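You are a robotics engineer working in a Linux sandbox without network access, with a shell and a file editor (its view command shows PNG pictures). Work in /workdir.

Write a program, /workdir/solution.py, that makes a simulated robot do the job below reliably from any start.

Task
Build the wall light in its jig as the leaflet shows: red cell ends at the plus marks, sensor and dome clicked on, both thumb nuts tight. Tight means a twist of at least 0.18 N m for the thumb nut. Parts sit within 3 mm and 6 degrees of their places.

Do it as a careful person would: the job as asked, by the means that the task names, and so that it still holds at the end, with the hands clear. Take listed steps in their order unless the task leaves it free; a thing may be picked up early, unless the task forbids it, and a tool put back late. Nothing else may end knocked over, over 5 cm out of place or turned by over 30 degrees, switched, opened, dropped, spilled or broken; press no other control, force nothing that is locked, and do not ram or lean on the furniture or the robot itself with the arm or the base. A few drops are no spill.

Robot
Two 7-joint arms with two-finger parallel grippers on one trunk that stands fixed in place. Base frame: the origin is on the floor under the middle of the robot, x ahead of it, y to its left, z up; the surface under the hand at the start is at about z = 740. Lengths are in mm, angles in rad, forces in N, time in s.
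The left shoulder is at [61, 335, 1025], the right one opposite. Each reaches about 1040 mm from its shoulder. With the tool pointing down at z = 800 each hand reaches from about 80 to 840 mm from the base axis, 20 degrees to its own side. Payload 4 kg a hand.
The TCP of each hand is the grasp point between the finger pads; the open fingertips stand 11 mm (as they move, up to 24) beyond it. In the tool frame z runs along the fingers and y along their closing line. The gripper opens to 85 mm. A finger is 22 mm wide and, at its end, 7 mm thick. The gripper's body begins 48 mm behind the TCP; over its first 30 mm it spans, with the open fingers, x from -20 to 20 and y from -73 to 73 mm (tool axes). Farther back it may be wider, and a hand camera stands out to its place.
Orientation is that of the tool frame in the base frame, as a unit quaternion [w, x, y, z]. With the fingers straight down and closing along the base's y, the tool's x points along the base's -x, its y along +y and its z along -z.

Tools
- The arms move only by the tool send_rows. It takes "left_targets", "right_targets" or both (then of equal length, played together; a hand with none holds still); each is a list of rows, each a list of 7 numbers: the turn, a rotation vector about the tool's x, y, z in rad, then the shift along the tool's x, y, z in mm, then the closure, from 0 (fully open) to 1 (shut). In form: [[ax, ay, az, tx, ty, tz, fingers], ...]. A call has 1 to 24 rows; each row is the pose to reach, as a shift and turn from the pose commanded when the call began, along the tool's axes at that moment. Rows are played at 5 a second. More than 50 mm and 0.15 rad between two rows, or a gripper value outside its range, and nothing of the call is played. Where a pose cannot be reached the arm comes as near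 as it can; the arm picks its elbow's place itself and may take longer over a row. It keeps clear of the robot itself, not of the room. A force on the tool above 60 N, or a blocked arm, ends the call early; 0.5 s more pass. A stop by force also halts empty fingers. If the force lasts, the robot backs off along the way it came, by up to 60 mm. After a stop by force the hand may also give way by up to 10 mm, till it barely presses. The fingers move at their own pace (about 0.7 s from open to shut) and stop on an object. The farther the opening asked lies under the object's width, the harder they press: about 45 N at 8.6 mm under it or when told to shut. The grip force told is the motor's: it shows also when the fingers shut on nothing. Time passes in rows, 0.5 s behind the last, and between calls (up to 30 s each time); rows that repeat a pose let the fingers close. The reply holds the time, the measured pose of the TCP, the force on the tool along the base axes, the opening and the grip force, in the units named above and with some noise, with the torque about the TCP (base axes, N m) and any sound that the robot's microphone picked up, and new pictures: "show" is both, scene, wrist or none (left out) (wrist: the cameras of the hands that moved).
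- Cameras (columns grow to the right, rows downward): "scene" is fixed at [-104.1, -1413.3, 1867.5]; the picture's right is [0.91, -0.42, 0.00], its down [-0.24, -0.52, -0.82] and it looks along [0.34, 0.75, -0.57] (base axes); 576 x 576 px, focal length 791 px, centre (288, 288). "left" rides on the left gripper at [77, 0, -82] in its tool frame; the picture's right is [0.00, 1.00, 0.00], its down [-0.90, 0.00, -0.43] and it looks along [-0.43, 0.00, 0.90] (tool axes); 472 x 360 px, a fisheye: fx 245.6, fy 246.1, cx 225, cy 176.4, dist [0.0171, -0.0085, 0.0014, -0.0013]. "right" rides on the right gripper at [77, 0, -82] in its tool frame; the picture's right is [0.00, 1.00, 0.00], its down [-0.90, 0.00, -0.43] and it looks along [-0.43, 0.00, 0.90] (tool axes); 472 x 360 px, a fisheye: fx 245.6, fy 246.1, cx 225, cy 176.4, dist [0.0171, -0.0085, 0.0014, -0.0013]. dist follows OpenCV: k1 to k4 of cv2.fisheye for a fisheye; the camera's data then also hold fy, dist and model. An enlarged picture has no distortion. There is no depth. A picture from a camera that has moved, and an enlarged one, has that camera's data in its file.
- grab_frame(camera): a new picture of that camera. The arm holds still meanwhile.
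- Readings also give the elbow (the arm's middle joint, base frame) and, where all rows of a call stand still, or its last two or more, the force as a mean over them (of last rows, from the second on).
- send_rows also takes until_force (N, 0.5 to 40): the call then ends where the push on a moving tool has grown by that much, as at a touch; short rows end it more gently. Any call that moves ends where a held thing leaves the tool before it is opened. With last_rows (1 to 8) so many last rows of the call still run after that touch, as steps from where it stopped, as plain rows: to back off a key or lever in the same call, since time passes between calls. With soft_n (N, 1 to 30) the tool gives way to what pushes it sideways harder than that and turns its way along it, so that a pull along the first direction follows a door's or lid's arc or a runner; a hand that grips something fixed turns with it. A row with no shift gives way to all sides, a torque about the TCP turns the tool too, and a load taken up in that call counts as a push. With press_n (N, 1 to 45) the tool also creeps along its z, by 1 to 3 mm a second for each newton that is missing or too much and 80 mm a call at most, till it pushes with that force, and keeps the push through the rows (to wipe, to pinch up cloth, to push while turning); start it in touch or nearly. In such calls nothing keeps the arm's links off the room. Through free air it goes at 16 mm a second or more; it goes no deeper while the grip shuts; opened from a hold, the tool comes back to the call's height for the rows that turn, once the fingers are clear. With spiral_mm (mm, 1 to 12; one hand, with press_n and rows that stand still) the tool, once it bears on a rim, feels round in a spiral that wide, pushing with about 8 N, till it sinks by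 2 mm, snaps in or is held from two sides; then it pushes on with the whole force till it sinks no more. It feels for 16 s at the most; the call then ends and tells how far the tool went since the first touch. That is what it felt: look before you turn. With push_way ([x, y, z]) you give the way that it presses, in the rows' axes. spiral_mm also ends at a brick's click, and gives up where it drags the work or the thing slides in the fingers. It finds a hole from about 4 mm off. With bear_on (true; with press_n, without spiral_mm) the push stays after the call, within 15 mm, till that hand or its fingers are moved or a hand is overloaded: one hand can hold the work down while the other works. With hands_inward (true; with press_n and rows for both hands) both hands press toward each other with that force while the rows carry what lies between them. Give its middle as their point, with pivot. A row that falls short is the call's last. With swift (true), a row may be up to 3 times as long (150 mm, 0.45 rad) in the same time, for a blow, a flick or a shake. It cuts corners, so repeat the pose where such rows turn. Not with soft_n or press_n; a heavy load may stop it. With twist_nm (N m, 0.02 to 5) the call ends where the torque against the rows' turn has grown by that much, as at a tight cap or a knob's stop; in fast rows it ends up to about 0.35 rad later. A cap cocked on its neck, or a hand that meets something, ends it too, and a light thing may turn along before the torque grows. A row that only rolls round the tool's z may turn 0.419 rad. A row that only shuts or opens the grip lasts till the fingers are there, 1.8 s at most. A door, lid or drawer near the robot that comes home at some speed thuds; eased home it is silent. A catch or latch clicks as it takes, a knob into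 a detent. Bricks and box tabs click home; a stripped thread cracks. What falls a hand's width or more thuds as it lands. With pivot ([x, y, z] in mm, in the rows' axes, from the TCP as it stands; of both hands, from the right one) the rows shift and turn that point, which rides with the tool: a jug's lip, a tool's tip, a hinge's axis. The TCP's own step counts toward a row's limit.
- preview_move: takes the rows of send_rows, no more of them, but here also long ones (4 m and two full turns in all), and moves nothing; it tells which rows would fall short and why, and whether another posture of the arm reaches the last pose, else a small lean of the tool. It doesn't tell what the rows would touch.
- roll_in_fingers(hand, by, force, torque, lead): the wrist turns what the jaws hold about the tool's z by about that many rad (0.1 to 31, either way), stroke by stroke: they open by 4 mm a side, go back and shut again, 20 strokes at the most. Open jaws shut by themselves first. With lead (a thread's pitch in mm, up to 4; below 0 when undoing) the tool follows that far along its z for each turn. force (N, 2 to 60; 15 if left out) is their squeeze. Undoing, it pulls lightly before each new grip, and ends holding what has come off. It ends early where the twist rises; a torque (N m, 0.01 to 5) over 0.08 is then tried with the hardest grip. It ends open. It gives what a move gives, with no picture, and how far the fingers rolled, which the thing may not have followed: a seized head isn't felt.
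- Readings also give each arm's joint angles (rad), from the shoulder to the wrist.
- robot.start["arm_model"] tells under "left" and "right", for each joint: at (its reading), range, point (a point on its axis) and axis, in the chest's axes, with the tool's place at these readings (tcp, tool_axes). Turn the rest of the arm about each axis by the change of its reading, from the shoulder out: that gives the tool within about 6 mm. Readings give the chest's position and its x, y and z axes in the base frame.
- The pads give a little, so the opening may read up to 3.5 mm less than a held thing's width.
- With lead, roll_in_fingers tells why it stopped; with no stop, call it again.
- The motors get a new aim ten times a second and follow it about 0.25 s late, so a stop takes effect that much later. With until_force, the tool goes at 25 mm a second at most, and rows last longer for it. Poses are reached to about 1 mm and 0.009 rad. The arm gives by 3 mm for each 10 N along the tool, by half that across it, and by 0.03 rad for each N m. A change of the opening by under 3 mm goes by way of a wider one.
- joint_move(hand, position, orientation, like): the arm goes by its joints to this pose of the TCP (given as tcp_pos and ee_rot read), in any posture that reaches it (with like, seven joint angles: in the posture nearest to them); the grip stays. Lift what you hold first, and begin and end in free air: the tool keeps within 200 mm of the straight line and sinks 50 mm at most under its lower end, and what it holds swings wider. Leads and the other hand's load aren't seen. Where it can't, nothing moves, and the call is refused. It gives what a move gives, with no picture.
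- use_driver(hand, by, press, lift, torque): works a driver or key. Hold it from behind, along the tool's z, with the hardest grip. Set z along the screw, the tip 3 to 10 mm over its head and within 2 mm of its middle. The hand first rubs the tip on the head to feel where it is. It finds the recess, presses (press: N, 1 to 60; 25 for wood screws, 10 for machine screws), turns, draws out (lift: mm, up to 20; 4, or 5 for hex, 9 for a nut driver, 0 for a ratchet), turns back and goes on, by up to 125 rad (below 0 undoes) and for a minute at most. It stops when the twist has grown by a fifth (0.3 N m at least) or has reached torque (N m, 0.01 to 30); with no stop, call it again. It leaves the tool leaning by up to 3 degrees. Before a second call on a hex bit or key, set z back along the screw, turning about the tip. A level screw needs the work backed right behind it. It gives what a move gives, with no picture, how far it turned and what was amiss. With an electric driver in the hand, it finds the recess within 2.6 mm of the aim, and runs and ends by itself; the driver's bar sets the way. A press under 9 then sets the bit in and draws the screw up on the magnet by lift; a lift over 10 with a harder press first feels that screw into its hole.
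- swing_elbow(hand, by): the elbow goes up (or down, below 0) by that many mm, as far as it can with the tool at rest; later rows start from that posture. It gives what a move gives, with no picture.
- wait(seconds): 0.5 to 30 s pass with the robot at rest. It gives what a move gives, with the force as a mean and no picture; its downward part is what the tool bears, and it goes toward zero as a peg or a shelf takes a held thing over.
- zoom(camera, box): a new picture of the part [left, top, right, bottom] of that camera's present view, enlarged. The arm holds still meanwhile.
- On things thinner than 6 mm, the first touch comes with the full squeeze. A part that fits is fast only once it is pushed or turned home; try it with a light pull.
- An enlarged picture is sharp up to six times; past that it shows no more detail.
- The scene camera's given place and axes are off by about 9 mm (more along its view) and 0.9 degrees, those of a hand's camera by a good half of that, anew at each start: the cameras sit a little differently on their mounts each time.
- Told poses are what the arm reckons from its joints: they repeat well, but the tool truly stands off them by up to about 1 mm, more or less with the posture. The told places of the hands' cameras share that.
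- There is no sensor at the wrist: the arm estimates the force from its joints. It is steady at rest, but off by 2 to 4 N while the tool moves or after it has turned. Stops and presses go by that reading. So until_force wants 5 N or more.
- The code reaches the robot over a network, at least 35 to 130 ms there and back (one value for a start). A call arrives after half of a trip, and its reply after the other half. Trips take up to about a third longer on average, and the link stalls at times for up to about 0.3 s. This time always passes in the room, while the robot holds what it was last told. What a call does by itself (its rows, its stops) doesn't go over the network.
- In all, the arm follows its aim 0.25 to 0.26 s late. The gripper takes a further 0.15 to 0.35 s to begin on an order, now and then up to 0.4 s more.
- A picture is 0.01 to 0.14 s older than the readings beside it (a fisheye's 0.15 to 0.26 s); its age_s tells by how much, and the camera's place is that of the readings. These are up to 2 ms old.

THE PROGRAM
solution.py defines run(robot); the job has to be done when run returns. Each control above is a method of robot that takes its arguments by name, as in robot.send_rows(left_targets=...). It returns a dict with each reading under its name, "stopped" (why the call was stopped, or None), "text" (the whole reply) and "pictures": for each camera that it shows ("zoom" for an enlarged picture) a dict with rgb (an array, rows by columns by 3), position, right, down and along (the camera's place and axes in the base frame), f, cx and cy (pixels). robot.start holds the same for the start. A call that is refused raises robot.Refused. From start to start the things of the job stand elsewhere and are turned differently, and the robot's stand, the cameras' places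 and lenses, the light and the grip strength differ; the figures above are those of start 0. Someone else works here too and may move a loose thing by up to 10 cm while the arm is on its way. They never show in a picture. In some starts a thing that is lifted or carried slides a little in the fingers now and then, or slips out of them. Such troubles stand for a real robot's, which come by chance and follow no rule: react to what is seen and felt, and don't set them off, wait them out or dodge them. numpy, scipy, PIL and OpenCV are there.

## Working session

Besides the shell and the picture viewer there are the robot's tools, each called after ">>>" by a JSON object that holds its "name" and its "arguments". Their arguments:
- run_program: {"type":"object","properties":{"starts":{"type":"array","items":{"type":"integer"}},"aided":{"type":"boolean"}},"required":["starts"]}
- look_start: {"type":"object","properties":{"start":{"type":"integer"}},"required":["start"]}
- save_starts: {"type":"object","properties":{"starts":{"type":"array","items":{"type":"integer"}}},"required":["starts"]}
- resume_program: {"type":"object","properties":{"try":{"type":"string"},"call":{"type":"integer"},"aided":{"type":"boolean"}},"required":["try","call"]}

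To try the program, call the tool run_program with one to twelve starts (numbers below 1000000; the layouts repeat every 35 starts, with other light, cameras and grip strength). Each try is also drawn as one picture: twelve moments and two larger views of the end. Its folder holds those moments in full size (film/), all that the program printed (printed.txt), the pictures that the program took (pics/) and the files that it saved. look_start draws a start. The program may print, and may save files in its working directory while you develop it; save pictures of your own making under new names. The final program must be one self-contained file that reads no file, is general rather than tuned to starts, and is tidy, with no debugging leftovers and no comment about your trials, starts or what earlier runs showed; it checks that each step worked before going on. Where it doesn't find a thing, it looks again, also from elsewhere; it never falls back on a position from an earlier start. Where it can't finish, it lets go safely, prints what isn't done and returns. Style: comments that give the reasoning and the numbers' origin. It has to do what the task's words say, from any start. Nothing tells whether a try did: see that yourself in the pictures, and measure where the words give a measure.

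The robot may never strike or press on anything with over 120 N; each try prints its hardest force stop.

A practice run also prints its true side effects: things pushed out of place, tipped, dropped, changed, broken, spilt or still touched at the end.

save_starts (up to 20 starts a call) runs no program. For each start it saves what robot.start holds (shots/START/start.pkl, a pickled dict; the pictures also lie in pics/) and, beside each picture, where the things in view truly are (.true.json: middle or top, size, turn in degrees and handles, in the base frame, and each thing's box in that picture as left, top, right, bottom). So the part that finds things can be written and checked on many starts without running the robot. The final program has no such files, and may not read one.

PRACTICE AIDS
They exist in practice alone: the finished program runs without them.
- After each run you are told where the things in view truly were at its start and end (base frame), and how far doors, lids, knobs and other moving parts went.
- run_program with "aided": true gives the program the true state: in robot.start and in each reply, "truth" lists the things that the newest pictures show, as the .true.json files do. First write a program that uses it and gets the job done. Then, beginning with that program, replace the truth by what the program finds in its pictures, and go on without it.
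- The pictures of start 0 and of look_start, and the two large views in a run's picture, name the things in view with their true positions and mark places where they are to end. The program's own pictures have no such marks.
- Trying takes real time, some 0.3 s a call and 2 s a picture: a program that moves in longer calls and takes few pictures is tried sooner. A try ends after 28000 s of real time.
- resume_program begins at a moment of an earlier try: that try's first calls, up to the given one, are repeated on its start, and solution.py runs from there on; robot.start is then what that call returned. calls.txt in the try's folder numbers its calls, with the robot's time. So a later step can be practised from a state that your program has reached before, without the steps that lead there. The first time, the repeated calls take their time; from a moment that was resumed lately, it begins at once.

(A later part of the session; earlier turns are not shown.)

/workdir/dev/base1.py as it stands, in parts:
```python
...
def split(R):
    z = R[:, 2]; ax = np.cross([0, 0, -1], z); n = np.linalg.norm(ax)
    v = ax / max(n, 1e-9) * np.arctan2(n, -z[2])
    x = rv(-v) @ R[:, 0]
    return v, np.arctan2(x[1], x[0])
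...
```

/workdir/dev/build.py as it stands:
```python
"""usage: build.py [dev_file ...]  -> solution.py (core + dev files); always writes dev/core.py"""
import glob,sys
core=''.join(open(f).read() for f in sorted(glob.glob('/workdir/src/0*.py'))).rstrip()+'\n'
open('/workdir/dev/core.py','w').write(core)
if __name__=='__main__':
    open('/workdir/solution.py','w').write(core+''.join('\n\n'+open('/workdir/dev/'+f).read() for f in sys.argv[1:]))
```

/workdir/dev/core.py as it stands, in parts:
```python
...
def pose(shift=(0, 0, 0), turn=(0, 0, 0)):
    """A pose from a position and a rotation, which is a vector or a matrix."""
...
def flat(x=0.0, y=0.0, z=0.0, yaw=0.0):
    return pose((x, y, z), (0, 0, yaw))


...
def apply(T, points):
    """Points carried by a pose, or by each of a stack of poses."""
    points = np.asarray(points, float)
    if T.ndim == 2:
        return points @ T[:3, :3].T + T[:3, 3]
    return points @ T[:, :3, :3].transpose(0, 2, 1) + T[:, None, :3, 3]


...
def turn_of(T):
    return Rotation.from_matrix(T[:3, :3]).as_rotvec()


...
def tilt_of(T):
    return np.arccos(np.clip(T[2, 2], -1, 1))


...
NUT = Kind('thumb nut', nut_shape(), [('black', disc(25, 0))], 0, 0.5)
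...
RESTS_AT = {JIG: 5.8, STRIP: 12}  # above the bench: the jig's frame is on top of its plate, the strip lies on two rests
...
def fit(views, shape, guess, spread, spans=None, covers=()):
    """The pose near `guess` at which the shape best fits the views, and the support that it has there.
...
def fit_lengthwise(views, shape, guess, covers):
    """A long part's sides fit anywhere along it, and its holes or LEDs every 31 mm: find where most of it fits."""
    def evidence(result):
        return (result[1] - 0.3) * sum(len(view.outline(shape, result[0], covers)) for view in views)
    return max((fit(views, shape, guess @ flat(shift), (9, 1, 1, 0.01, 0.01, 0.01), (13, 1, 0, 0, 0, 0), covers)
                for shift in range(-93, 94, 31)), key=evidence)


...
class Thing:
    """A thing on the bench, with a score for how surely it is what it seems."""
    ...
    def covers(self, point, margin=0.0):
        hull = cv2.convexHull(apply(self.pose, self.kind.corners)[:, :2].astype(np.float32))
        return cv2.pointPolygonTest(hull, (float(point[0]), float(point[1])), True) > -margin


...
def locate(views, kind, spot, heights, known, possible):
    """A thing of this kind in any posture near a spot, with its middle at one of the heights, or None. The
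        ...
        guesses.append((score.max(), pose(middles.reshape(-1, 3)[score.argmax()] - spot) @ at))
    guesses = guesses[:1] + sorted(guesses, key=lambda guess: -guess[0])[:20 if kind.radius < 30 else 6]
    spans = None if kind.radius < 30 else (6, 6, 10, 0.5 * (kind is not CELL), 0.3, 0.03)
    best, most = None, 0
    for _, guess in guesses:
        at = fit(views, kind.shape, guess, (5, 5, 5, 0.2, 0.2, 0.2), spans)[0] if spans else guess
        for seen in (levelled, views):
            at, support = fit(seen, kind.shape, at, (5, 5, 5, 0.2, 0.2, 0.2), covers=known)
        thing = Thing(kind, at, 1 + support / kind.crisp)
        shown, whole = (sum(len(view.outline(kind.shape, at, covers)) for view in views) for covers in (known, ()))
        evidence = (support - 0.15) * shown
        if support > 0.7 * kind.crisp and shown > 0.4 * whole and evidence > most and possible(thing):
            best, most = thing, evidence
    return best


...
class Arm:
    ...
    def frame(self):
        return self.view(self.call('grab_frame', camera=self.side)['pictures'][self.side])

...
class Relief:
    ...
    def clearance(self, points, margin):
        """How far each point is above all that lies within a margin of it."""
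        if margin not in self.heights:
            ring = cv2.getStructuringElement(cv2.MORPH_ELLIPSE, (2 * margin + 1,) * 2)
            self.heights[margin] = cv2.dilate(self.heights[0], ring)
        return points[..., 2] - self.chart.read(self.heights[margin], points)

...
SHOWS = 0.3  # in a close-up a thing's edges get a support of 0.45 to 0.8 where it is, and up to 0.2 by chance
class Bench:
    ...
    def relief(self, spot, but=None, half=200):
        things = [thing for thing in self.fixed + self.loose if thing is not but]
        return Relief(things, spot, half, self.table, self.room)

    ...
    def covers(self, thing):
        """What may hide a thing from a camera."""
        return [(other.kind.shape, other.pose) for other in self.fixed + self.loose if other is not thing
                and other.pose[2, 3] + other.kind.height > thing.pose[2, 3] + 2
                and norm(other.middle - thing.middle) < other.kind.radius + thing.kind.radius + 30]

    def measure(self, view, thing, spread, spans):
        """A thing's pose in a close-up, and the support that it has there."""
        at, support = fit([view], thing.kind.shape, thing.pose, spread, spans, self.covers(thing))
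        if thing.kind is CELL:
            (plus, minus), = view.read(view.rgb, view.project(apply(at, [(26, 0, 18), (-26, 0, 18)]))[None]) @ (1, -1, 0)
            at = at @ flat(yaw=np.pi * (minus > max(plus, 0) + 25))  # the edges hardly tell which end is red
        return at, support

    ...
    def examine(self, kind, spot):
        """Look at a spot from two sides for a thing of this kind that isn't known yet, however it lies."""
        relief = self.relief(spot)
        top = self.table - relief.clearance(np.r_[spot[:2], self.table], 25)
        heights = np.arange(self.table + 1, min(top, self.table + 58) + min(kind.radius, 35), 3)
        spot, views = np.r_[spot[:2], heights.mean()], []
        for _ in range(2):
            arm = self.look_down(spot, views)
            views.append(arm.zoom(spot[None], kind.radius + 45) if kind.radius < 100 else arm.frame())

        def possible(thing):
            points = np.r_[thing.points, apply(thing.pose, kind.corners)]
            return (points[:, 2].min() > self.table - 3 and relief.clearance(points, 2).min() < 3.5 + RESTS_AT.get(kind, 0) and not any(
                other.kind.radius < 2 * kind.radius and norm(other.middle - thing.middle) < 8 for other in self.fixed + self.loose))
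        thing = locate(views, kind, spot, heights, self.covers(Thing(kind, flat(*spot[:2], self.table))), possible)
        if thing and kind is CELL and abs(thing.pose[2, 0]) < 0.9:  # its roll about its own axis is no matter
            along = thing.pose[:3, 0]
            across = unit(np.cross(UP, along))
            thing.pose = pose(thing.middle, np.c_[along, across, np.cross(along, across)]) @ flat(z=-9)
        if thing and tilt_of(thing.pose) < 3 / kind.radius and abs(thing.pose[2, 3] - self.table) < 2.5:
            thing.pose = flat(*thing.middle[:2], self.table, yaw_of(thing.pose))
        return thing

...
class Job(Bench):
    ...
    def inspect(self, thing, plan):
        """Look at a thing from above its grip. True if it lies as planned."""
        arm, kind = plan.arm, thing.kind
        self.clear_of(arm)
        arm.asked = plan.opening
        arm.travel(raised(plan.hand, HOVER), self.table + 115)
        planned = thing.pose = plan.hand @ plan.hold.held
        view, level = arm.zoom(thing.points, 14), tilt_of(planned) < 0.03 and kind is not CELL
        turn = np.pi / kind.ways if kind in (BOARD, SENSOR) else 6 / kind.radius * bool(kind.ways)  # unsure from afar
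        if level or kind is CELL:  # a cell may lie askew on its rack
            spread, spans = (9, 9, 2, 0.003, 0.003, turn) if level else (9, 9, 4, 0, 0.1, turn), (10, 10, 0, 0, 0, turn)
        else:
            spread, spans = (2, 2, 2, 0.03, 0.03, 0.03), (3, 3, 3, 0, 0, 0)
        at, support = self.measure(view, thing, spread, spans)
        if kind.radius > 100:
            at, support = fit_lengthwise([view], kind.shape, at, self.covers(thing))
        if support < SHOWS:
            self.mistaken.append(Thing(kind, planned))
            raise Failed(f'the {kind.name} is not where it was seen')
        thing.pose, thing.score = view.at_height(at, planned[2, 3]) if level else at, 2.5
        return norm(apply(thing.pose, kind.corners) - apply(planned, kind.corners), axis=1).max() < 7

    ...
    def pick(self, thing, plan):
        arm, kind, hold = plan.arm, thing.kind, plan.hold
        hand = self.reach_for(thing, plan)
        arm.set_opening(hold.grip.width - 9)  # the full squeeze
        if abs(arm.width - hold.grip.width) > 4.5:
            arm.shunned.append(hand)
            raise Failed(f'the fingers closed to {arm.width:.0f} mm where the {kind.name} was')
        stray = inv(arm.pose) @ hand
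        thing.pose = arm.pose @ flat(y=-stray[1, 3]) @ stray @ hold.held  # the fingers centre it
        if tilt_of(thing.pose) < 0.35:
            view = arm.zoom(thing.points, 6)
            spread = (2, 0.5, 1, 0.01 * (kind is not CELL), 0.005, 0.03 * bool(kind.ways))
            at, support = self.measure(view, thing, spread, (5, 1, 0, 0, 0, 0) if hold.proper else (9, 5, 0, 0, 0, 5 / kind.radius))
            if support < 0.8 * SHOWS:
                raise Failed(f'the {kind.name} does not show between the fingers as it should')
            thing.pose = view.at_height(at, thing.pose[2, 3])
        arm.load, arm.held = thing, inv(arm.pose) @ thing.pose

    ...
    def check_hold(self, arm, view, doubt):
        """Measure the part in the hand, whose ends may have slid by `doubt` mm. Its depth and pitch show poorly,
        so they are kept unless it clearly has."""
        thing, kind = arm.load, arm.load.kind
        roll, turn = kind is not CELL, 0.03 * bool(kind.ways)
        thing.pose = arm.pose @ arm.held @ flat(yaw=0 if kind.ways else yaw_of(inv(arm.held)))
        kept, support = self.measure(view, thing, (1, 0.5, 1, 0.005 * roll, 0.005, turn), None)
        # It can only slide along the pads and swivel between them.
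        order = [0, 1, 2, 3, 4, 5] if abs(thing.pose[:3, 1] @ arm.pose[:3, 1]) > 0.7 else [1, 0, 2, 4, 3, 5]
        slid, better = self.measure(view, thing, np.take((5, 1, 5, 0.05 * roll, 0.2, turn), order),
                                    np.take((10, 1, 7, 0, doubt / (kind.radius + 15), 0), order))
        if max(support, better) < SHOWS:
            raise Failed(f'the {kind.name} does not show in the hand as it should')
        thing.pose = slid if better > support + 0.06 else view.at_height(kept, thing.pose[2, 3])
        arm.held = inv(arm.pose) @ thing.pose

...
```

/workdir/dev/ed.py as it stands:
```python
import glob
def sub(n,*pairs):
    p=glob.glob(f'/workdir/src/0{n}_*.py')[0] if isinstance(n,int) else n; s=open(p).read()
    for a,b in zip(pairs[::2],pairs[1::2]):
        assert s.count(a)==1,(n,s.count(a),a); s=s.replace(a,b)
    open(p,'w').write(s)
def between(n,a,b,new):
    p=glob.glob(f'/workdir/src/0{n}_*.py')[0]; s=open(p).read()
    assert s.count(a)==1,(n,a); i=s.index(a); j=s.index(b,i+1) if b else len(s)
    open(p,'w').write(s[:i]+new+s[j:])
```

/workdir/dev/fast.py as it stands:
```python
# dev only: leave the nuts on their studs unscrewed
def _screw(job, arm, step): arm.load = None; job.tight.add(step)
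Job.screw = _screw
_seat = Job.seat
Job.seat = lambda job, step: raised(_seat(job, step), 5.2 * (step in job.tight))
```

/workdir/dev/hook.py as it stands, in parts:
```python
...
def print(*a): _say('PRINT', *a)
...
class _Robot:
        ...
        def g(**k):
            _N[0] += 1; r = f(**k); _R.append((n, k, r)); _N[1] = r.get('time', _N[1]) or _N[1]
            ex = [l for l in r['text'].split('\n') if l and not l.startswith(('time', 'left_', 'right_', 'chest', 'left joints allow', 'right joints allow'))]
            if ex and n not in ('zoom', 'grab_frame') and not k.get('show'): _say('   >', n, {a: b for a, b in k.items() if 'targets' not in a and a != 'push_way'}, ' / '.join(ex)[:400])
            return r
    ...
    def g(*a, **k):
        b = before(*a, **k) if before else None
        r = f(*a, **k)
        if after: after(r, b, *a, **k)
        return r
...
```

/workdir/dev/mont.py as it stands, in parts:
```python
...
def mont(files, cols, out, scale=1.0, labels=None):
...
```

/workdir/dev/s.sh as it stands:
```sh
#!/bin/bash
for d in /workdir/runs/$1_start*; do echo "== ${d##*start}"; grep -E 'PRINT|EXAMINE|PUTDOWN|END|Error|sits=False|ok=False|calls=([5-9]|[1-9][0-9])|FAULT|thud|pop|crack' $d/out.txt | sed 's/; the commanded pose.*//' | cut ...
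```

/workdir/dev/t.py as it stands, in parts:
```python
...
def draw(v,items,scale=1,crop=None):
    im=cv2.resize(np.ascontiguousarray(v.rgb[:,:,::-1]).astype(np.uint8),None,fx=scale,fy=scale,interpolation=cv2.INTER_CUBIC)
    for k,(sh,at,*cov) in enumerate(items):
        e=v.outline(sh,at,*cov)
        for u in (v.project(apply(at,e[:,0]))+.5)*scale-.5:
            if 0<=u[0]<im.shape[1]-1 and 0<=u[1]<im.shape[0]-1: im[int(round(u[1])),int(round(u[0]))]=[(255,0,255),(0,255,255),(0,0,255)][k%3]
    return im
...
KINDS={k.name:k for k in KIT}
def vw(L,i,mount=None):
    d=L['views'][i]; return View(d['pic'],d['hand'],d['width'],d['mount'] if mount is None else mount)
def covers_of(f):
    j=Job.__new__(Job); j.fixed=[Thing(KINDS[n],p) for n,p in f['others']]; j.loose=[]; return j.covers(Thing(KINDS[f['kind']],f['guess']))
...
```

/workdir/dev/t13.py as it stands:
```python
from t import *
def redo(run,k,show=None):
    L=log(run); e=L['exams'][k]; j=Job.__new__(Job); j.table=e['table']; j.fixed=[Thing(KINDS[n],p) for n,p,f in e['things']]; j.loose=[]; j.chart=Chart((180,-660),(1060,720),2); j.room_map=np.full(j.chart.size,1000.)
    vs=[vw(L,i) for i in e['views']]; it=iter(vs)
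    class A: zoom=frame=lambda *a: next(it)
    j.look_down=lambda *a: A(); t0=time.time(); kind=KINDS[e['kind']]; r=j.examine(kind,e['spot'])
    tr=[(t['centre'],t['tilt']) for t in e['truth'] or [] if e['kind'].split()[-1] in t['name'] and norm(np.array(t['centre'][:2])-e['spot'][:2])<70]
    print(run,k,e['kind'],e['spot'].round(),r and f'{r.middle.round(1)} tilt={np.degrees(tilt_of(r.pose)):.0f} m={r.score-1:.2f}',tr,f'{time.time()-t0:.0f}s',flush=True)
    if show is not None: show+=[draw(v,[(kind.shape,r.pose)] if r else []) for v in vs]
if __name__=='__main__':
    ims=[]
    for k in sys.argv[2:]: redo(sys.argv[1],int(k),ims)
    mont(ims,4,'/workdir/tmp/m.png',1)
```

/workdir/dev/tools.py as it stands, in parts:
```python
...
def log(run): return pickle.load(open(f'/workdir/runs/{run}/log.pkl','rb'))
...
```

View /workdir/tmp/m.png

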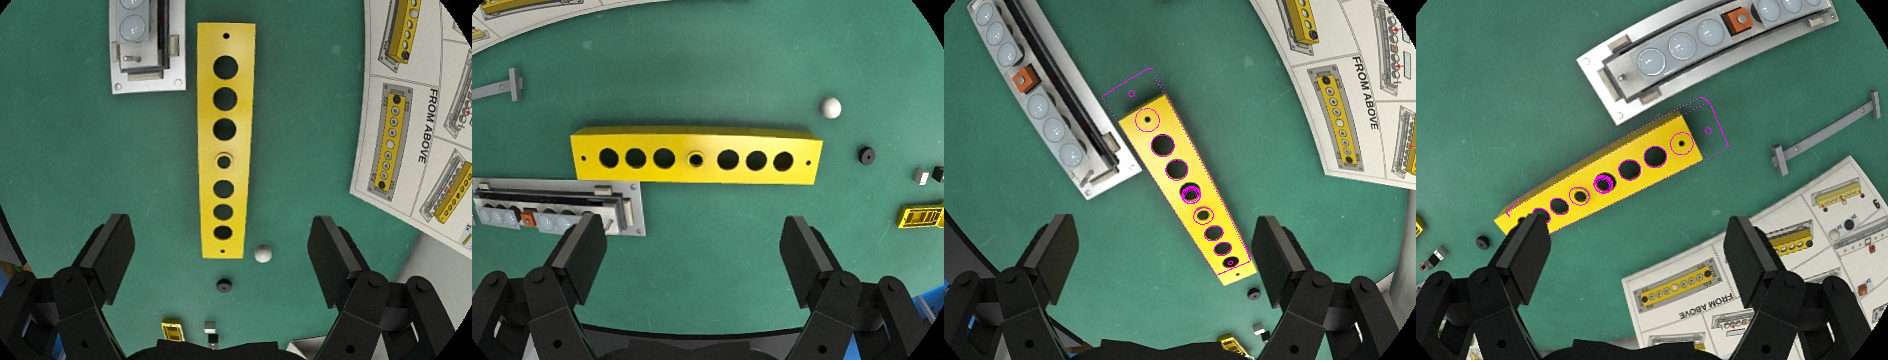

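```bash
cd /workdir/dev; python - <<'E'
from t13 import *
of=core.fit
def f(views,shape,g,*a,**k):
    r=of(views,shape,g,*a,**k); print(g[:3,3].round(1),'->',r[0][:3,3].round(1),turn_of(r[0]).round(2),round(r[1],2)); return r
core.fit=f
import io,contextlib
b=io.StringIO()
with contextlib.redirect_stdout(b): redo('020_start6',0)
print('\n'.join(b.getvalue().split('\n')[3:12]))
L=log('020_start6'); print([(n,p[:3,3].round()) for n,p,fx in L['exams'][0]['things'] if not fx])
E
```

```text
[ 617.7 -196.5  732.6] -> [ 620.5 -195.8  738.2] [-0.02 -0.    1.56] 0.64
[ 620.5 -195.8  738.2] -> [ 620.3 -195.5  738.4] [-0.01  0.    1.56] 0.69
[ 620.3 -195.5  738.4] -> [ 620.6 -195.8  738.3] [-0.02 -0.01  1.56] 0.64
[ 617.7 -196.5  732.6] -> [ 620.5 -195.8  738.1] [-0.02 -0.    1.56] 0.64
[ 620.5 -195.8  738.1] -> [ 620.3 -195.5  738.4] [-0.01  0.    1.56] 0.69
[ 620.3 -195.5  738.4] -> [ 620.6 -195.8  738.3] [-0.02 -0.01  1.56] 0.64
[ 621.3 -196.5  735.6] -> [ 620.6 -195.8  738.2] [-0.02 -0.01  1.56] 0.64
[ 620.6 -195.8  738.2] -> [ 620.3 -195.5  738.4] [-0.01  0.    1.56] 0.69
[ 620.3 -195.5  738.4] -> [ 620.6 -195.8  738.3] [-0.02 -0.01  1.56] 0.64
[('thumb nut', array([721., 379., 740.])), ('thumb nut', array([ 621., -429.,  740.])), ('dome', array([ 679., -356.,  740.]))]
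```

```bash
cd /workdir/dev; python - <<'E'
from ed import *
between(7,'        def possible(thing):','        thing = locate(','''        doubt = 4 + kind.radius / 50

        def possible(thing):
            """It rests on something, and is neither a known thing nor one that was twice looked for there in vain."""
            points = np.r_[thing.points, apply(thing.pose, kind.corners)]
            known, mistaken = (sum(other.kind.radius < 2 * kind.radius and norm(other.middle - thing.middle) < 8 for other in others)
                               for others in (self.fixed + self.loose, self.mistaken))
            return (points[:, 2].min() > self.table - doubt and not known and mistaken < 2
                    and relief.clearance(points, 2).min() < doubt + RESTS_AT.get(kind, 0))
''')
sub(7,'''        if thing and tilt_of(thing.pose) < 3 / kind.radius and abs(thing.pose[2, 3] - self.table) < 2.5:
''','''        if thing and tilt_of(thing.pose) < 0.02 + 2.5 / kind.radius and thing.pose[2, 3] < self.table + 2.5:
''','''arm.frame())

        doubt''','''arm.frame())
        doubt''')
sub(4,'''        thing = Thing(kind, at, 1 + support / kind.crisp)
''','''        if kind.radius > 100 and support > 0.5 * kind.crisp:
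            at, support = fit_lengthwise(views, kind.shape, at, known)
        thing = Thing(kind, at, 1 + support / kind.crisp)
''')
E
python t13.py 020_start6 0 4; cat > t21.py <<'E'
from t import *
import glob
for d in sorted(glob.glob('/workdir/runs/020_*')):
    run=d.split('/')[-1]; L=log(run); o=[]
    for f in L['fits']:
        k=KINDS[f['kind']]
        if k is NUT and f['spread'][0]!=1: o.append(f"n{f['spread'][0]}:{fit([vw(L,f['view'])],k.shape,f['guess'],f['spread'],f['spans'],covers_of(f))[1]:.2f}")
        if k.radius>100 and f['spread'][0]==9 and len(o)<4:
            v=vw(L,f['view']); r=[fit_lengthwise([v],k.shape,f['at']@flat(s),covers_of(f)) for s in (0,45,-70)]
            o.append(k.name[-4:]+':'+','.join(f"{(inv(f['at'])@a)[0,3]:.0f}({m:.2f})" for a,m in r))
    print(run,*o)
E
python t21.py
```

```text
020_start0 case:-0(0.51),0(0.51),-0(0.51) trip:0(0.69),0(0.69),0(0.69) hood:-0(0.69),-0(0.69),-0(0.69) n9:0.61 n2:0.53 n5:0.55 n2:0.55 n9:0.60 n2:0.30 n9:0.69 n2:0.48 n5:0.50 n2:0.62
020_start18 case:-0(0.43),76(0.00),-0(0.43) case:-69(0.51),-0(0.50),-69(0.51) trip:0(0.72),0(0.72),0(0.72)
020_start21 case:-0(0.52),69(0.47),-0(0.52) trip:0(0.66),0(0.66),0(0.66) hood:0(0.53),-0(0.68),0(0.53) n9:0.64 n2:0.29 n9:0.67 n2:0.48 n5:0.54 n2:0.65 n9:0.63 n2:0.36 n5:0.62 n2:0.59
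020_start23 case:-0(0.50),-0(0.50),-0(0.50) trip:-0(0.65),-0(0.65),-0(0.65) hood:-0(0.73),-0(0.73),-0(0.73) n9:0.62 n2:0.47 n5:0.61 n2:0.57 n9:0.64 n2:0.54 n5:0.58 n2:0.59
020_start26 case:-0(0.50),-0(0.50),-0(0.50) trip:-0(0.65),-0(0.65),-0(0.65) hood:-0(0.75),-0(0.75),-0(0.75) hood:1(0.65),1(0.65),1(0.65) n9:0.59 n2:0.30 n9:0.31 n9:0.47 n9:0.28 n9:0.48 n2:0.36 n5:0.66 n2:0.60 n9:0.73 n2:0.32 n9:0.74 n2:0.52 n9:0.72 n2:0.31 n5:0.59 n2:0.66
020_start34 case:0(0.50),0(0.50),0(0.50)
020_start6 case:-0(0.53),138(0.47),-0(0.53) trip:-0(0.69),-0(0.69),-0(0.69) hood:-68(0.75),31(0.38),-68(0.75) hood:-68(0.75),62(0.39),-68(0.75)
020_start9 case:0(0.43),0(0.43),0(0.43) case:3(0.50),3(0.51),3(0.50) case:-0(0.50),-0(0.50),-0(0.50) trip:100(0.08),135(0.11),-157(-0.01)Traceback (most recent call last):
  File "/workdir/dev/t13.py", line 12, in <module>
    for k in sys.argv[2:]: redo(sys.argv[1],int(k),ims)
                           ~~~~^^^^^^^^^^^^^^^^^^^^^^^^
  File "/workdir/dev/t13.py", line 6, in redo
    j.look_down=lambda *a: A(); t0=time.time(); kind=KINDS[e['kind']]; r=j.examine(kind,e['spot'])
                                                                         ~~~~~~~~~^^^^^^^^^^^^^^^^
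  File "/workdir/dev/core.py", line 1333, in examine
    thing = locate(views, kind, spot, heights, self.covers(Thing(kind, flat(*spot[:2], self.table))), possible)
  File "/workdir/dev/core.py", line 738, in locate
    if support > 0.7 * kind.crisp and shown > 0.4 * whole and evidence > most and possible(thing):
                                                                                  ~~~~~~~~^^^^^^^
  File "/workdir/dev/core.py", line 1330, in possible
    for others in (self.fixed + self.loose, self.mistaken))
                                            ^^^^^^^^^^^^^
AttributeError: 'Job' object has no attribute 'mistaken'
```

```bash
cd /workdir/dev; sed -i 's/j.loose=\[\];/j.loose=[]; j.mistaken=[];/' t13.py; python t13.py 020_start6 0 4; python - <<'E'
from t import *
ims=[]
for run in ('020_start0','020_start21','020_start26'):
    L=log(run); o=[]
    for f in L['fits']:
        k=KINDS[f['kind']]
        if k is NUT and f['spread'][1] in(9,.5):
            s=list(f['spread']); s[2]*=2.2; v=vw(L,f['view']); at,m=fit([v],k.shape,f['guess'],s,f['spans'])
            o.append(f"n{f['spread'][0]}:{m:.2f},z{at[2,3]:.1f}")
            if m<0.4 and len(ims)<2: ims.append(draw(v,[(k.shape,at)],1.6))
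    print(run,*o)
mont(ims,2,'/workdir/tmp/m.png',1)
E
```

```text
020_start6 0 hood [ 619. -195.  760.] [ 620.3 -195.6  760.4] tilt=0 m=1.42 [([620.0, -196.0, 761.0], 0)] 14s
020_start6 4 hood [ 616. -117.  748.] [ 619.1 -195.9  760.4] tilt=0 m=1.43 [] 13s
020_start0 n9:0.61,z740.8 n2:0.56,z741.7 n1:0.55,z830.2 n9:0.60,z739.5 n2:0.30,z739.8 n9:0.69,z739.9 n2:0.49,z739.7 n1:0.48,z827.9
020_start21 n9:0.65,z741.7 n2:0.29,z741.2 n9:0.72,z741.1 n2:0.53,z741.3 n1:0.48,z829.1 n9:0.64,z739.6 n2:0.37,z740.0 n1:0.44,z828.7
020_start26 n9:0.72,z736.9 n2:0.31,z738.0 n9:0.55,z737.0 n9:0.73,z737.0 n9:0.55,z737.0 n9:0.73,z737.0 n2:0.48,z737.7 n1:0.44,z826.7 n9:0.73,z739.7 n2:0.32,z740.0 n9:0.74,z739.6 n2:0.53,z740.1 n9:0.73,z739.5 n2:0.32,z739.9 n1:0.38,z827.0
```

View /workdir/tmp/m.png

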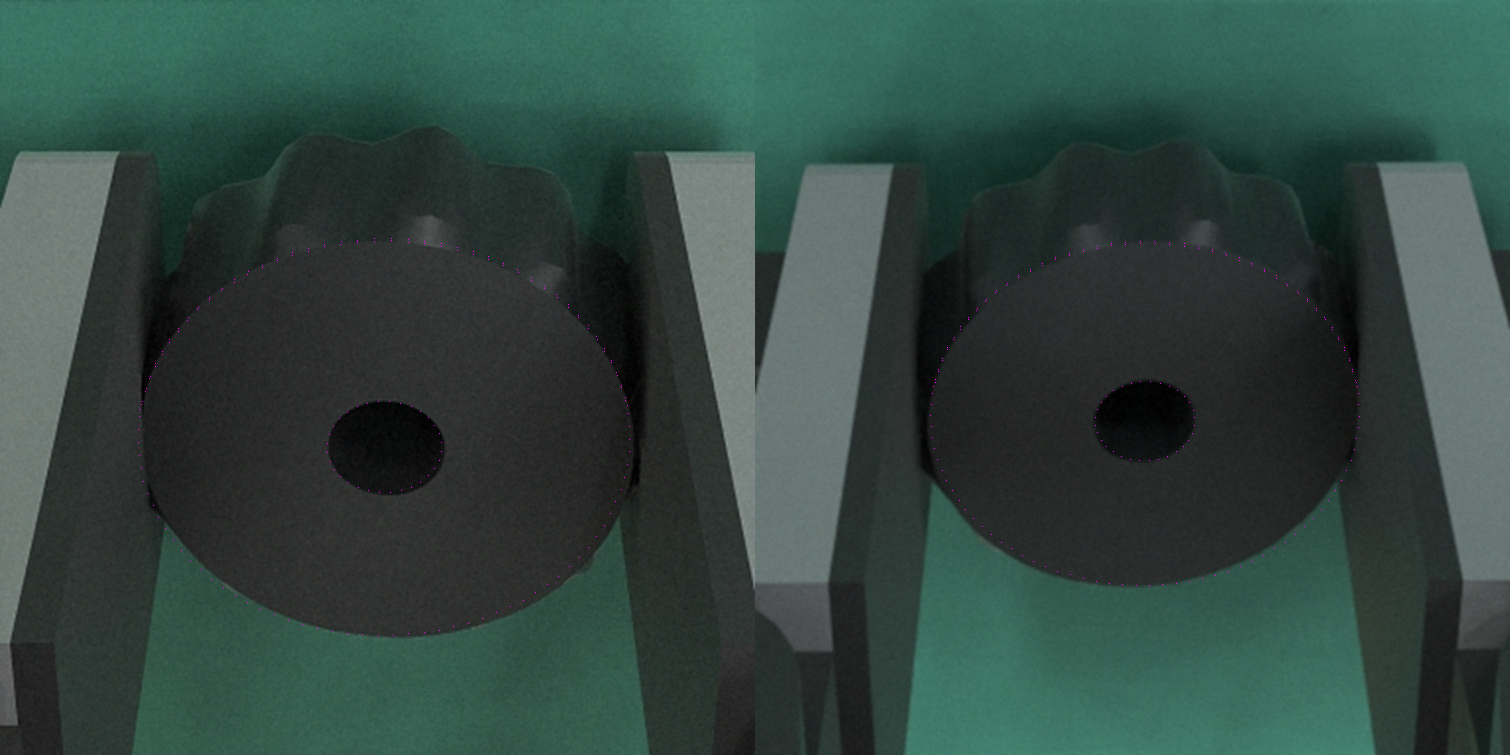

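```bash
cd /workdir/dev; python - <<'E'
from ed import *
sub(8,'if support < 0.8 * SHOWS:\n','if support < 0.5 * SHOWS:  # it is dark between the fingers\n',
'''            at, support = fit_lengthwise([view], kind.shape, at, self.covers(thing))
''','''            thing.pose = fit_lengthwise([arm.frame()], kind.shape, at, self.covers(thing))[0]
            at, support = self.measure(view, thing, (1, *spread[1:]), (2, 2, 0, 0, 0, 0.01))
''','if max(support, better) < SHOWS:','if max(support, better) < 0.8 * SHOWS:')
E
python build.py hook.py fast.py; python -m pyflakes core.py 2>&1 | head
```

```text
python3.13: No module named pyflakes
```

>>> {"name": "run_program", "arguments": {"starts": [18,34,26,0,9,23,6,1], "aided": true}}

```text
start 18: the program ran to its end; ended at 61 s after 28 calls; force stops 0; side effects: wl case is still touched; picture: runs/023_start18/film.png
truly, at the start (base frame, mm): back case middle [861.0, 332.0, 771.0], turned 75.0 degrees; light hood middle [739.0, -208.0, 761.0], turned -94.0 degrees; lamp strip middle [815.0, 40.0, 755.0], turned -90.0 degrees; lithium cell middle [459.0, 275.0, 749.0], turned -132.0 degrees; lithium cell middle [739.0, 94.0, 749.0], turned 40.0 degrees; lithium cell middle [514.0, 68.0, 749.0], turned -64.0 degrees; driver board middle [569.0, 321.0, 749.0], turned 47.0 degrees; reflector cup middle [507.0, -36.0, 748.0], turned -117.0 degrees; reflector cup middle [555.0, -336.0, 748.0], turned 111.0 degrees; reflector cup middle [601.0, -553.0, 748.0], turned -12.0 degrees; reflector cup middle [745.0, -388.0, 748.0], turned 103.0 degrees; reflector cup middle [511.0, -86.0, 748.0], turned 170.0 degrees; reflector cup middle [879.0, -391.0, 748.0], turned -123.0 degrees; triple lens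 middle [635.0, -303.0, 745.0], turned 138.0 degrees; triple lens middle [456.0, -151.0, 745.0], turned -3.0 degrees; sensor block middle [728.0, 268.0, 749.0], turned -31.0 degrees
truly, at the end (base frame, mm): back case middle [547.0, -108.0, 807.0], turned -90.0 degrees; light hood middle [739.0, -208.0, 761.0], turned -94.0 degrees; lamp strip middle [815.0, 40.0, 755.0], turned -90.0 degrees; lithium cell middle [459.0, 275.0, 749.0], turned -132.0 degrees; lithium cell middle [739.0, 94.0, 749.0], turned 40.0 degrees; lithium cell middle [514.0, 68.0, 749.0], turned -64.0 degrees; reflector cup middle [507.0, -36.0, 748.0], turned -117.0 degrees; reflector cup middle [555.0, -336.0, 748.0], turned 111.0 degrees; reflector cup middle [601.0, -553.0, 748.0], turned -12.0 degrees; reflector cup middle [745.0, -388.0, 748.0], turned 103.0 degrees; reflector cup middle [511.0, -86.0, 748.0], turned 170.0 degrees; reflector cup middle [879.0, -391.0, 748.0], turned -123.0 degrees; triple lens middle [635.0, -303.0, 745.0], turned 138.0 degrees; triple lens middle [456.0, -151.0, 745.0], turned -3.0 degrees; sensor block middle [728.0, 268.0, 749.0], turned -31.0 degrees; sensor dome middle [657.0, -413.0, 749.0], turned 83.0 degrees

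start 34: the program ran to its end; ended at 76 s after 30 calls; force stops 0; side effects: wl case is still touched; picture: runs/023_start34/film.png
truly, at the start (base frame, mm): back case middle [696.0, 221.0, 771.0], turned -88.0 degrees; light hood middle [694.0, -144.0, 761.0], turned -91.0 degrees; lamp strip middle [765.0, 140.0, 755.0], turned -90.0 degrees; lithium cell middle [601.0, 370.0, 753.0], turned -160.0 degrees; lithium cell middle [558.0, 314.0, 753.0], turned 0.0 degrees; lithium cell middle [604.0, 222.0, 749.0], turned 170.0 degrees; driver board middle [831.0, 384.0, 749.0], turned 97.0 degrees; reflector cup middle [769.0, -227.0, 748.0], turned 123.0 degrees; reflector cup middle [367.0, -70.0, 748.0], turned 19.0 degrees; reflector cup middle [475.0, -240.0, 748.0], turned -70.0 degrees; reflector cup middle [586.0, -360.0, 748.0], turned -54.0 degrees; reflector cup middle [507.0, -28.0, 748.0], turned 117.0 degrees; reflector cup middle [453.0, -319.0, 748.0], turned 91.0 degrees; triple lens middle [774.0, -108.0, 745.0], turned -106.0 degrees; triple lens middle [588.0, -183.0, 745.0], turned 74.0 degrees; sensor block middle [686.0, 526.0, 749.0], turned 10.0 degrees
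truly, at the end (base frame, mm): back case middle [669.0, -9.0, 820.0], turned -90.0 degrees; light hood middle [694.0, -144.0, 761.0], turned -91.0 degrees; lamp strip middle [765.0, 140.0, 755.0], turned -90.0 degrees; lithium cell middle [601.0, 370.0, 753.0], turned -160.0 degrees; lithium cell middle [558.0, 314.0, 753.0], turned 0.0 degrees; lithium cell middle [604.0, 222.0, 749.0], turned 170.0 degrees; driver board middle [831.0, 384.0, 749.0], turned 97.0 degrees; reflector cup middle [769.0, -227.0, 748.0], turned 123.0 degrees; reflector cup middle [367.0, -70.0, 748.0], turned 19.0 degrees; reflector cup middle [475.0, -240.0, 748.0], turned -70.0 degrees; reflector cup middle [586.0, -360.0, 748.0], turned -54.0 degrees; reflector cup middle [507.0, -28.0, 748.0], turned 117.0 degrees; reflector cup middle [453.0, -319.0, 748.0], turned 91.0 degrees; triple lens middle [774.0, -108.0, 745.0], turned -106.0 degrees; triple lens middle [588.0, -183.0, 745.0], turned 74.0 degrees; sensor block middle [686.0, 526.0, 749.0], turned 10.0 degrees

start 26: the program ran to its end; ended at 31 s after 15 calls; force stops 0; side effects: wl case is still touched; picture: runs/023_start26/film.png
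truly, at the start (base frame, mm): back case middle [677.0, 307.0, 771.0], turned -82.0 degrees; light hood middle [693.0, -31.0, 761.0], turned -93.0 degrees; lamp strip middle [765.0, 240.0, 755.0], turned -90.0 degrees; lithium cell middle [619.0, 540.0, 749.0], turned 12.0 degrees; lithium cell middle [558.0, 414.0, 753.0], turned 0.0 degrees; lithium cell middle [558.0, 366.0, 753.0], turned 0.0 degrees; driver board middle [862.0, 423.0, 749.0], turned -98.0 degrees; reflector cup middle [447.0, 19.0, 748.0], turned 39.0 degrees; reflector cup middle [710.0, -297.0, 748.0], turned -151.0 degrees; reflector cup middle [624.0, -121.0, 748.0], turned 24.0 degrees; reflector cup middle [404.0, -38.0, 748.0], turned 107.0 degrees; reflector cup middle [347.0, -75.0, 748.0], turned 51.0 degrees; reflector cup middle [787.0, -109.0, 748.0], turned -165.0 degrees; triple lens middle [784.0, 37.0, 745.0], turned -81.0 degrees; triple lens middle [764.0, -300.0, 745.0], turned 91.0 degrees; sensor block middle [700.0, 638.0, 749.0], turned -56.0 degrees
truly, at the end (base frame, mm): back case middle [667.0, 187.0, 817.0], turned -90.0 degrees; light hood middle [693.0, -31.0, 761.0], turned -93.0 degrees; lamp strip middle [765.0, 240.0, 755.0], turned -90.0 degrees; lithium cell middle [619.0, 540.0, 749.0], turned 12.0 degrees; lithium cell middle [558.0, 414.0, 753.0], turned 0.0 degrees; lithium cell middle [558.0, 366.0, 753.0], turned 0.0 degrees; driver board middle [862.0, 423.0, 749.0], turned -98.0 degrees; reflector cup middle [447.0, 19.0, 748.0], turned 39.0 degrees; reflector cup middle [710.0, -297.0, 748.0], turned -151.0 degrees; reflector cup middle [624.0, -121.0, 748.0], turned 24.0 degrees; reflector cup middle [404.0, -38.0, 748.0], turned 107.0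 degrees; reflector cup middle [347.0, -75.0, 748.0], turned 51.0 degrees; reflector cup middle [787.0, -109.0, 748.0], turned -165.0 degrees; triple lens middle [784.0, 37.0, 745.0], turned -81.0 degrees; triple lens middle [764.0, -300.0, 745.0], turned 91.0 degrees; sensor block middle [700.0, 638.0, 749.0], turned -56.0 degrees

start 0: the program ran to its end; ended at 34 s after 16 calls; force stops 0; side effects: wl case is still touched; picture: runs/023_start0/film.png
truly, at the start (base frame, mm): back case middle [540.0, 354.0, 771.0], turned -172.0 degrees; light hood middle [621.0, -162.0, 761.0], turned 94.0 degrees; lamp strip middle [715.0, 40.0, 755.0], turned -90.0 degrees; lithium cell middle [448.0, 264.0, 752.0], turned -6.0 degrees; lithium cell middle [335.0, 121.0, 749.0], turned -101.0 degrees; lithium cell middle [502.0, 125.0, 749.0], turned -23.0 degrees; driver board middle [428.0, 71.0, 749.0], turned -73.0 degrees; reflector cup middle [381.0, -140.0, 748.0], turned -136.0 degrees; reflector cup middle [406.0, -336.0, 748.0], turned -172.0 degrees; reflector cup middle [444.0, -424.0, 748.0], turned 35.0 degrees; reflector cup middle [377.0, -77.0, 748.0], turned -151.0 degrees; reflector cup middle [453.0, -118.0, 748.0], turned -147.0 degrees; reflector cup middle [306.0, -114.0, 748.0], turned -46.0 degrees; triple lens middle [714.0, -196.0, 745.0], turned -86.0 degrees; triple lens middle [849.0, -365.0, 745.0], turned 91.0 degrees; sensor block middle [627.0, 102.0, 749.0], turned -118.0 degrees
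truly, at the end (base frame, mm): back case middle [448.0, -109.0, 807.0], turned -90.0 degrees; light hood middle [621.0, -162.0, 761.0], turned 94.0 degrees; lamp strip middle [715.0, 40.0, 755.0], turned -90.0 degrees; lithium cell middle [448.0, 264.0, 752.0], turned -6.0 degrees; lithium cell middle [335.0, 121.0, 749.0], turned -101.0 degrees; lithium cell middle [502.0, 125.0, 749.0], turned -23.0 degrees; driver board middle [428.0, 71.0, 749.0], turned -73.0 degrees; reflector cup middle [381.0, -140.0, 748.0], turned -136.0 degrees; reflector cup middle [406.0, -336.0, 748.0], turned -172.0 degrees; reflector cup middle [444.0, -424.0, 748.0], turned 35.0 degrees; reflector cup middle [377.0, -77.0, 748.0], turned -151.0 degrees; reflector cup middle [453.0, -118.0, 748.0], turned -147.0 degrees; reflector cup middle [306.0, -114.0, 748.0], turned -46.0 degrees; triple lens middle [714.0, -196.0, 745.0], turned -86.0 degrees; triple lens middle [849.0, -365.0, 745.0], turned 91.0 degrees; sensor block middle [627.0, 102.0, 749.0], turned -118.0 degrees

start 9: the program ran to its end; ended at 270 s after 83 calls; force stops 0; side effects: none; picture: runs/023_start9/film.png
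truly, at the start (base frame, mm): back case middle [811.0, 327.0, 771.0], turned 0.0 degrees; light hood middle [380.0, 82.0, 761.0], turned -99.0 degrees; lamp strip middle [717.0, 127.0, 755.0], turned -90.0 degrees; lithium cell middle [299.0, 345.0, 749.0], turned -166.0 degrees; lithium cell middle [448.0, 316.0, 752.0], turned 165.0 degrees; lithium cell middle [500.0, 231.0, 751.0], turned 145.0 degrees; driver board middle [775.0, 431.0, 749.0], turned -78.0 degrees; reflector cup middle [806.0, -274.0, 748.0], turned -56.0 degrees; reflector cup middle [533.0, -169.0, 748.0], turned -68.0 degrees; reflector cup middle [346.0, -151.0, 748.0], turned 150.0 degrees; reflector cup middle [440.0, -177.0, 748.0], turned 5.0 degrees; reflector cup middle [647.0, 66.0, 748.0], turned 14.0 degrees; reflector cup middle [695.0, -314.0, 748.0], turned 94.0 degrees; triple lens middle [645.0, -168.0, 745.0], turned 25.0 degrees; triple lens middle [506.0, -315.0, 745.0], turned -157.0 degrees; sensor block middle [577.0, 338.0, 749.0], turned 152.0 degrees
truly, at the end (base frame, mm): back case middle [645.0, 97.0, 781.0], turned -61.0 degrees; light hood middle [380.0, 82.0, 761.0], turned -99.0 degrees; lamp strip middle [638.0, 97.0, 743.0], turned -97.0 degrees; lithium cell middle [299.0, 345.0, 749.0], turned -166.0 degrees; lithium cell middle [448.0, 316.0, 752.0], turned 165.0 degrees; lithium cell middle [500.0, 231.0, 751.0], turned 145.0 degrees; driver board middle [775.0, 431.0, 749.0], turned -78.0 degrees; reflector cup middle [762.0, -306.0, 748.0], turned -84.0 degrees; reflector cup middle [533.0, -169.0, 748.0], turned -68.0 degrees; reflector cup middle [346.0, -151.0, 748.0], turned 150.0 degrees; reflector cup middle [440.0, -177.0, 748.0],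 turned 5.0 degrees; reflector cup middle [598.0, 60.0, 748.0], turned -6.0 degrees; reflector cup middle [695.0, -314.0, 748.0], turned 94.0 degrees; triple lens middle [645.0, -168.0, 745.0], turned 25.0 degrees; triple lens middle [506.0, -315.0, 745.0], turned -157.0 degrees; sensor block middle [577.0, 338.0, 749.0], turned 152.0 degrees

start 23: the program ran to its end; ended at 32 s after 15 calls; force stops 0; side effects: wl case is still touched; picture: runs/023_start23/film.png
truly, at the start (base frame, mm): back case middle [642.0, 282.0, 771.0], turned -92.0 degrees; light hood middle [631.0, -20.0, 761.0], turned -91.0 degrees; lamp strip middle [715.0, 240.0, 755.0], turned -90.0 degrees; lithium cell middle [502.0, 504.0, 752.0], turned -75.0 degrees; lithium cell middle [458.0, 384.0, 752.0], turned -164.0 degrees; lithium cell middle [330.0, 199.0, 749.0], turned 165.0 degrees; driver board middle [573.0, 329.0, 749.0], turned -155.0 degrees; reflector cup middle [426.0, 141.0, 748.0], turned -103.0 degrees; reflector cup middle [665.0, -213.0, 748.0], turned -112.0 degrees; reflector cup middle [566.0, -175.0, 748.0], turned -162.0 degrees; reflector cup middle [475.0, -70.0, 748.0], turned -179.0 degrees; reflector cup middle [462.0, -217.0, 748.0], turned -91.0 degrees; reflector cup middle [316.0, -117.0, 748.0], turned 57.0 degrees; triple lens middle [412.0, -17.0, 745.0], turned -103.0 degrees; triple lens middle [818.0, -161.0, 745.0], turned 93.0 degrees; sensor block middle [362.0, 449.0, 749.0], turned -66.0 degrees
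truly, at the end (base frame, mm): back case middle [618.0, 189.0, 817.0], turned -90.0 degrees; light hood middle [631.0, -20.0, 761.0], turned -91.0 degrees; lamp strip middle [715.0, 240.0, 755.0], turned -90.0 degrees; lithium cell middle [502.0, 504.0, 752.0], turned -75.0 degrees; lithium cell middle [458.0, 384.0, 752.0], turned -164.0 degrees; lithium cell middle [330.0, 199.0, 749.0], turned 165.0 degrees; driver board middle [573.0, 329.0, 749.0], turned -155.0 degrees; reflector cup middle [426.0, 141.0, 748.0], turned -103.0 degrees; reflector cup middle [665.0, -213.0, 748.0], turned -112.0 degrees; reflector cup middle [566.0, -175.0, 748.0], turned -162.0 degrees; reflector cup middle [475.0, -70.0, 748.0], turned -179.0 degrees; reflector cup middle [462.0, -217.0, 748.0], turned -91.0 degrees; reflector cup middle [316.0, -117.0, 748.0], turned 57.0 degrees; triple lens middle [412.0, -17.0, 745.0], turned -103.0 degrees; triple lens middle [818.0, -161.0, 745.0], turned 93.0 degrees; sensor block middle [362.0, 449.0, 749.0], turned -66.0 degrees

start 6: the program ran to its end; ended at 80 s after 31 calls; force stops 0; side effects: wl case is still touched; picture: runs/023_start6/film.png
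truly, at the start (base frame, mm): back case middle [632.0, 238.0, 771.0], turned -90.0 degrees; light hood middle [609.0, -127.0, 761.0], turned 88.0 degrees; lamp strip middle [715.0, 140.0, 755.0], turned -90.0 degrees; lithium cell middle [386.0, 278.0, 749.0], turned 106.0 degrees; lithium cell middle [508.0, 314.0, 753.0], turned 0.0 degrees; lithium cell middle [510.0, 214.0, 749.0], turned 0.0 degrees; driver board middle [449.0, 451.0, 749.0], turned 110.0 degrees; reflector cup middle [587.0, -374.0, 748.0], turned -5.0 degrees; reflector cup middle [687.0, -48.0, 748.0], turned 142.0 degrees; reflector cup middle [692.0, -238.0, 748.0], turned -169.0 degrees; reflector cup middle [412.0, -57.0, 748.0], turned 66.0 degrees; reflector cup middle [541.0, -318.0, 748.0], turned -131.0 degrees; reflector cup middle [817.0, -311.0, 748.0], turned 43.0 degrees; triple lens middle [424.0, 79.0, 745.0], turned 83.0 degrees; triple lens middle [689.0, -151.0, 745.0], turned 99.0 degrees; sensor block middle [447.0, 181.0, 749.0], turned 100.0 degrees
truly, at the end (base frame, mm): back case middle [619.0, -7.0, 817.0], turned -90.0 degrees; light hood middle [609.0, -127.0, 761.0], turned 88.0 degrees; lamp strip middle [715.0, 140.0, 755.0], turned -90.0 degrees; lithium cell middle [386.0, 278.0, 749.0], turned 106.0 degrees; lithium cell middle [508.0, 314.0, 753.0], turned 0.0 degrees; lithium cell middle [510.0, 214.0, 749.0], turned 0.0 degrees; driver board middle [449.0, 451.0, 749.0], turned 110.0 degrees; reflector cup middle [587.0, -374.0, 748.0], turned -5.0 degrees; reflector cup middle [687.0, -48.0, 748.0], turned 142.0 degrees; reflector cup middle [692.0, -238.0, 748.0], turned -169.0 degrees; reflector cup middle [412.0, -57.0, 748.0], turned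 66.0 degrees; reflector cup middle [541.0, -318.0, 748.0], turned -131.0 degrees; reflector cup middle [817.0, -311.0, 748.0], turned 43.0 degrees; triple lens middle [424.0, 79.0, 745.0], turned 83.0 degrees; triple lens middle [689.0, -151.0, 745.0], turned 99.0 degrees; sensor block middle [447.0, 181.0, 749.0], turned 100.0 degrees

start 1: the program ran to its end; ended at 33 s after 16 calls; force stops 0; side effects: wl case is still touched; picture: runs/023_start1/film.png
truly, at the start (base frame, mm): back case middle [629.0, 338.0, 771.0], turned -87.0 degrees; light hood middle [637.0, -39.0, 761.0], turned -95.0 degrees; lamp strip middle [715.0, 240.0, 755.0], turned -90.0 degrees; lithium cell middle [385.0, 444.0, 749.0], turned 107.0 degrees; lithium cell middle [316.0, 258.0, 749.0], turned 172.0 degrees; lithium cell middle [345.0, 336.0, 749.0], turned 9.0 degrees; driver board middle [439.0, 260.0, 749.0], turned 152.0 degrees; reflector cup middle [568.0, -259.0, 748.0], turned -174.0 degrees; reflector cup middle [457.0, 44.0, 748.0], turned -90.0 degrees; reflector cup middle [555.0, -106.0, 748.0], turned 55.0 degrees; reflector cup middle [777.0, -156.0, 748.0], turned -5.0 degrees; reflector cup middle [391.0, -318.0, 748.0], turned 175.0 degrees; reflector cup middle [325.0, -84.0, 748.0], turned -124.0 degrees; triple lens middle [862.0, -145.0, 745.0], turned 156.0 degrees; triple lens middle [486.0, -108.0, 745.0], turned -91.0 degrees; sensor block middle [771.0, 440.0, 749.0], turned -108.0 degrees
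truly, at the end (base frame, mm): back case middle [617.0, 188.0, 817.0], turned -90.0 degrees; light hood middle [637.0, -39.0, 761.0], turned -95.0 degrees; lamp strip middle [715.0, 240.0, 755.0], turned -90.0 degrees; lithium cell middle [385.0, 444.0, 749.0], turned 107.0 degrees; lithium cell middle [316.0, 258.0, 749.0], turned 172.0 degrees; lithium cell middle [345.0, 336.0, 749.0], turned 9.0 degrees; driver board middle [439.0, 260.0, 749.0], turned 152.0 degrees; reflector cup middle [568.0, -259.0, 748.0], turned -174.0 degrees; reflector cup middle [457.0, 44.0, 748.0], turned -90.0 degrees; reflector cup middle [555.0, -106.0, 748.0], turned 55.0 degrees; reflector cup middle [777.0, -156.0, 748.0], turned -5.0 degrees; reflector cup middle [391.0, -318.0, 748.0], turned 175.0 degrees; reflector cup middle [325.0, -84.0, 748.0], turned -124.0 degrees; triple lens middle [862.0, -145.0, 745.0], turned 156.0 degrees; triple lens middle [486.0, -108.0, 745.0], turned -91.0 degrees; sensor block middle [771.0, 440.0, 749.0], turned -108.0 degrees
```

```bash
cd /workdir/dev; ./s.sh 023 14 140
```

```text
== 0
TypeError: <lambda>() takes 3 positional arguments but 4 were given
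[16 34] END real 63 cpu 12
== 1
TypeError: <lambda>() takes 3 positional arguments but 4 were given
[16 33] END real 62 cpu 13
== 18
[13 32] PUTDOWN [390.  60. 740.]
TypeError: <lambda>() takes 3 positional arguments but 4 were given
[28 60] END real 91 cpu 14
== 23
TypeError: <lambda>() takes 3 positional arguments but 4 were given
[15 32] END real 64 cpu 13
== 26
TypeError: <lambda>() takes 3 positional arguments but 4 were given
[15 31] END real 61 cpu 12
== 34
[13 29] PRINT Trying again: the back case left the fingers on the way.
[21 40] EXAMINE#0 v15 back case [695. 219. 771.] -> [695.  220.2 770.6] tilt=0 m=1.06 cpu=23
TypeError: <lambda>() takes 3 positional arguments but 4 were given
[30 76] END real 136 cpu 36
== 6
[13 31] PRINT Trying again: the back case left the fingers on the way.
[21 41] EXAMINE#0 v15 back case [635. 237. 771.] -> [634.6 237.8 770.6] tilt=0 m=1.20 cpu=22
TypeError: <lambda>() takes 3 positional arguments but 4 were given
[31 79] END real 138 cpu 35
== 9
[13 33] PRINT Trying again: the back case left the fingers on the way.
[21 43] EXAMINE#0 v15 back case [704.  42. 748.] -> None cpu=19
[28 73] EXAMINE#1 v18 back case [632. 136. 748.] -> None cpu=18
[32 96] EXAMINE#2 v20 back case [533.  64. 746.] -> None cpu=19
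[36 120] EXAMINE#3 v22 back case [533. 164. 746.] -> None cpu=19
[40 144] EXAMINE#4 v24 back case [533. -36. 746.] -> None cpu=16
[75 223] EXAMINE#5 v35 back case [ 784. -310.  748.] -> None cpu=17
[80 247] EXAMINE#6 v37 back case [ 506. -620.  748.] -> None cpu=17
[82 267] PRINT Giving up: a back case is nowhere to be seen. Not done: back case, driver board, cell, cell, cell, lamp strip, sensor, reflec
[83 270] END real 438 cpu 147
```

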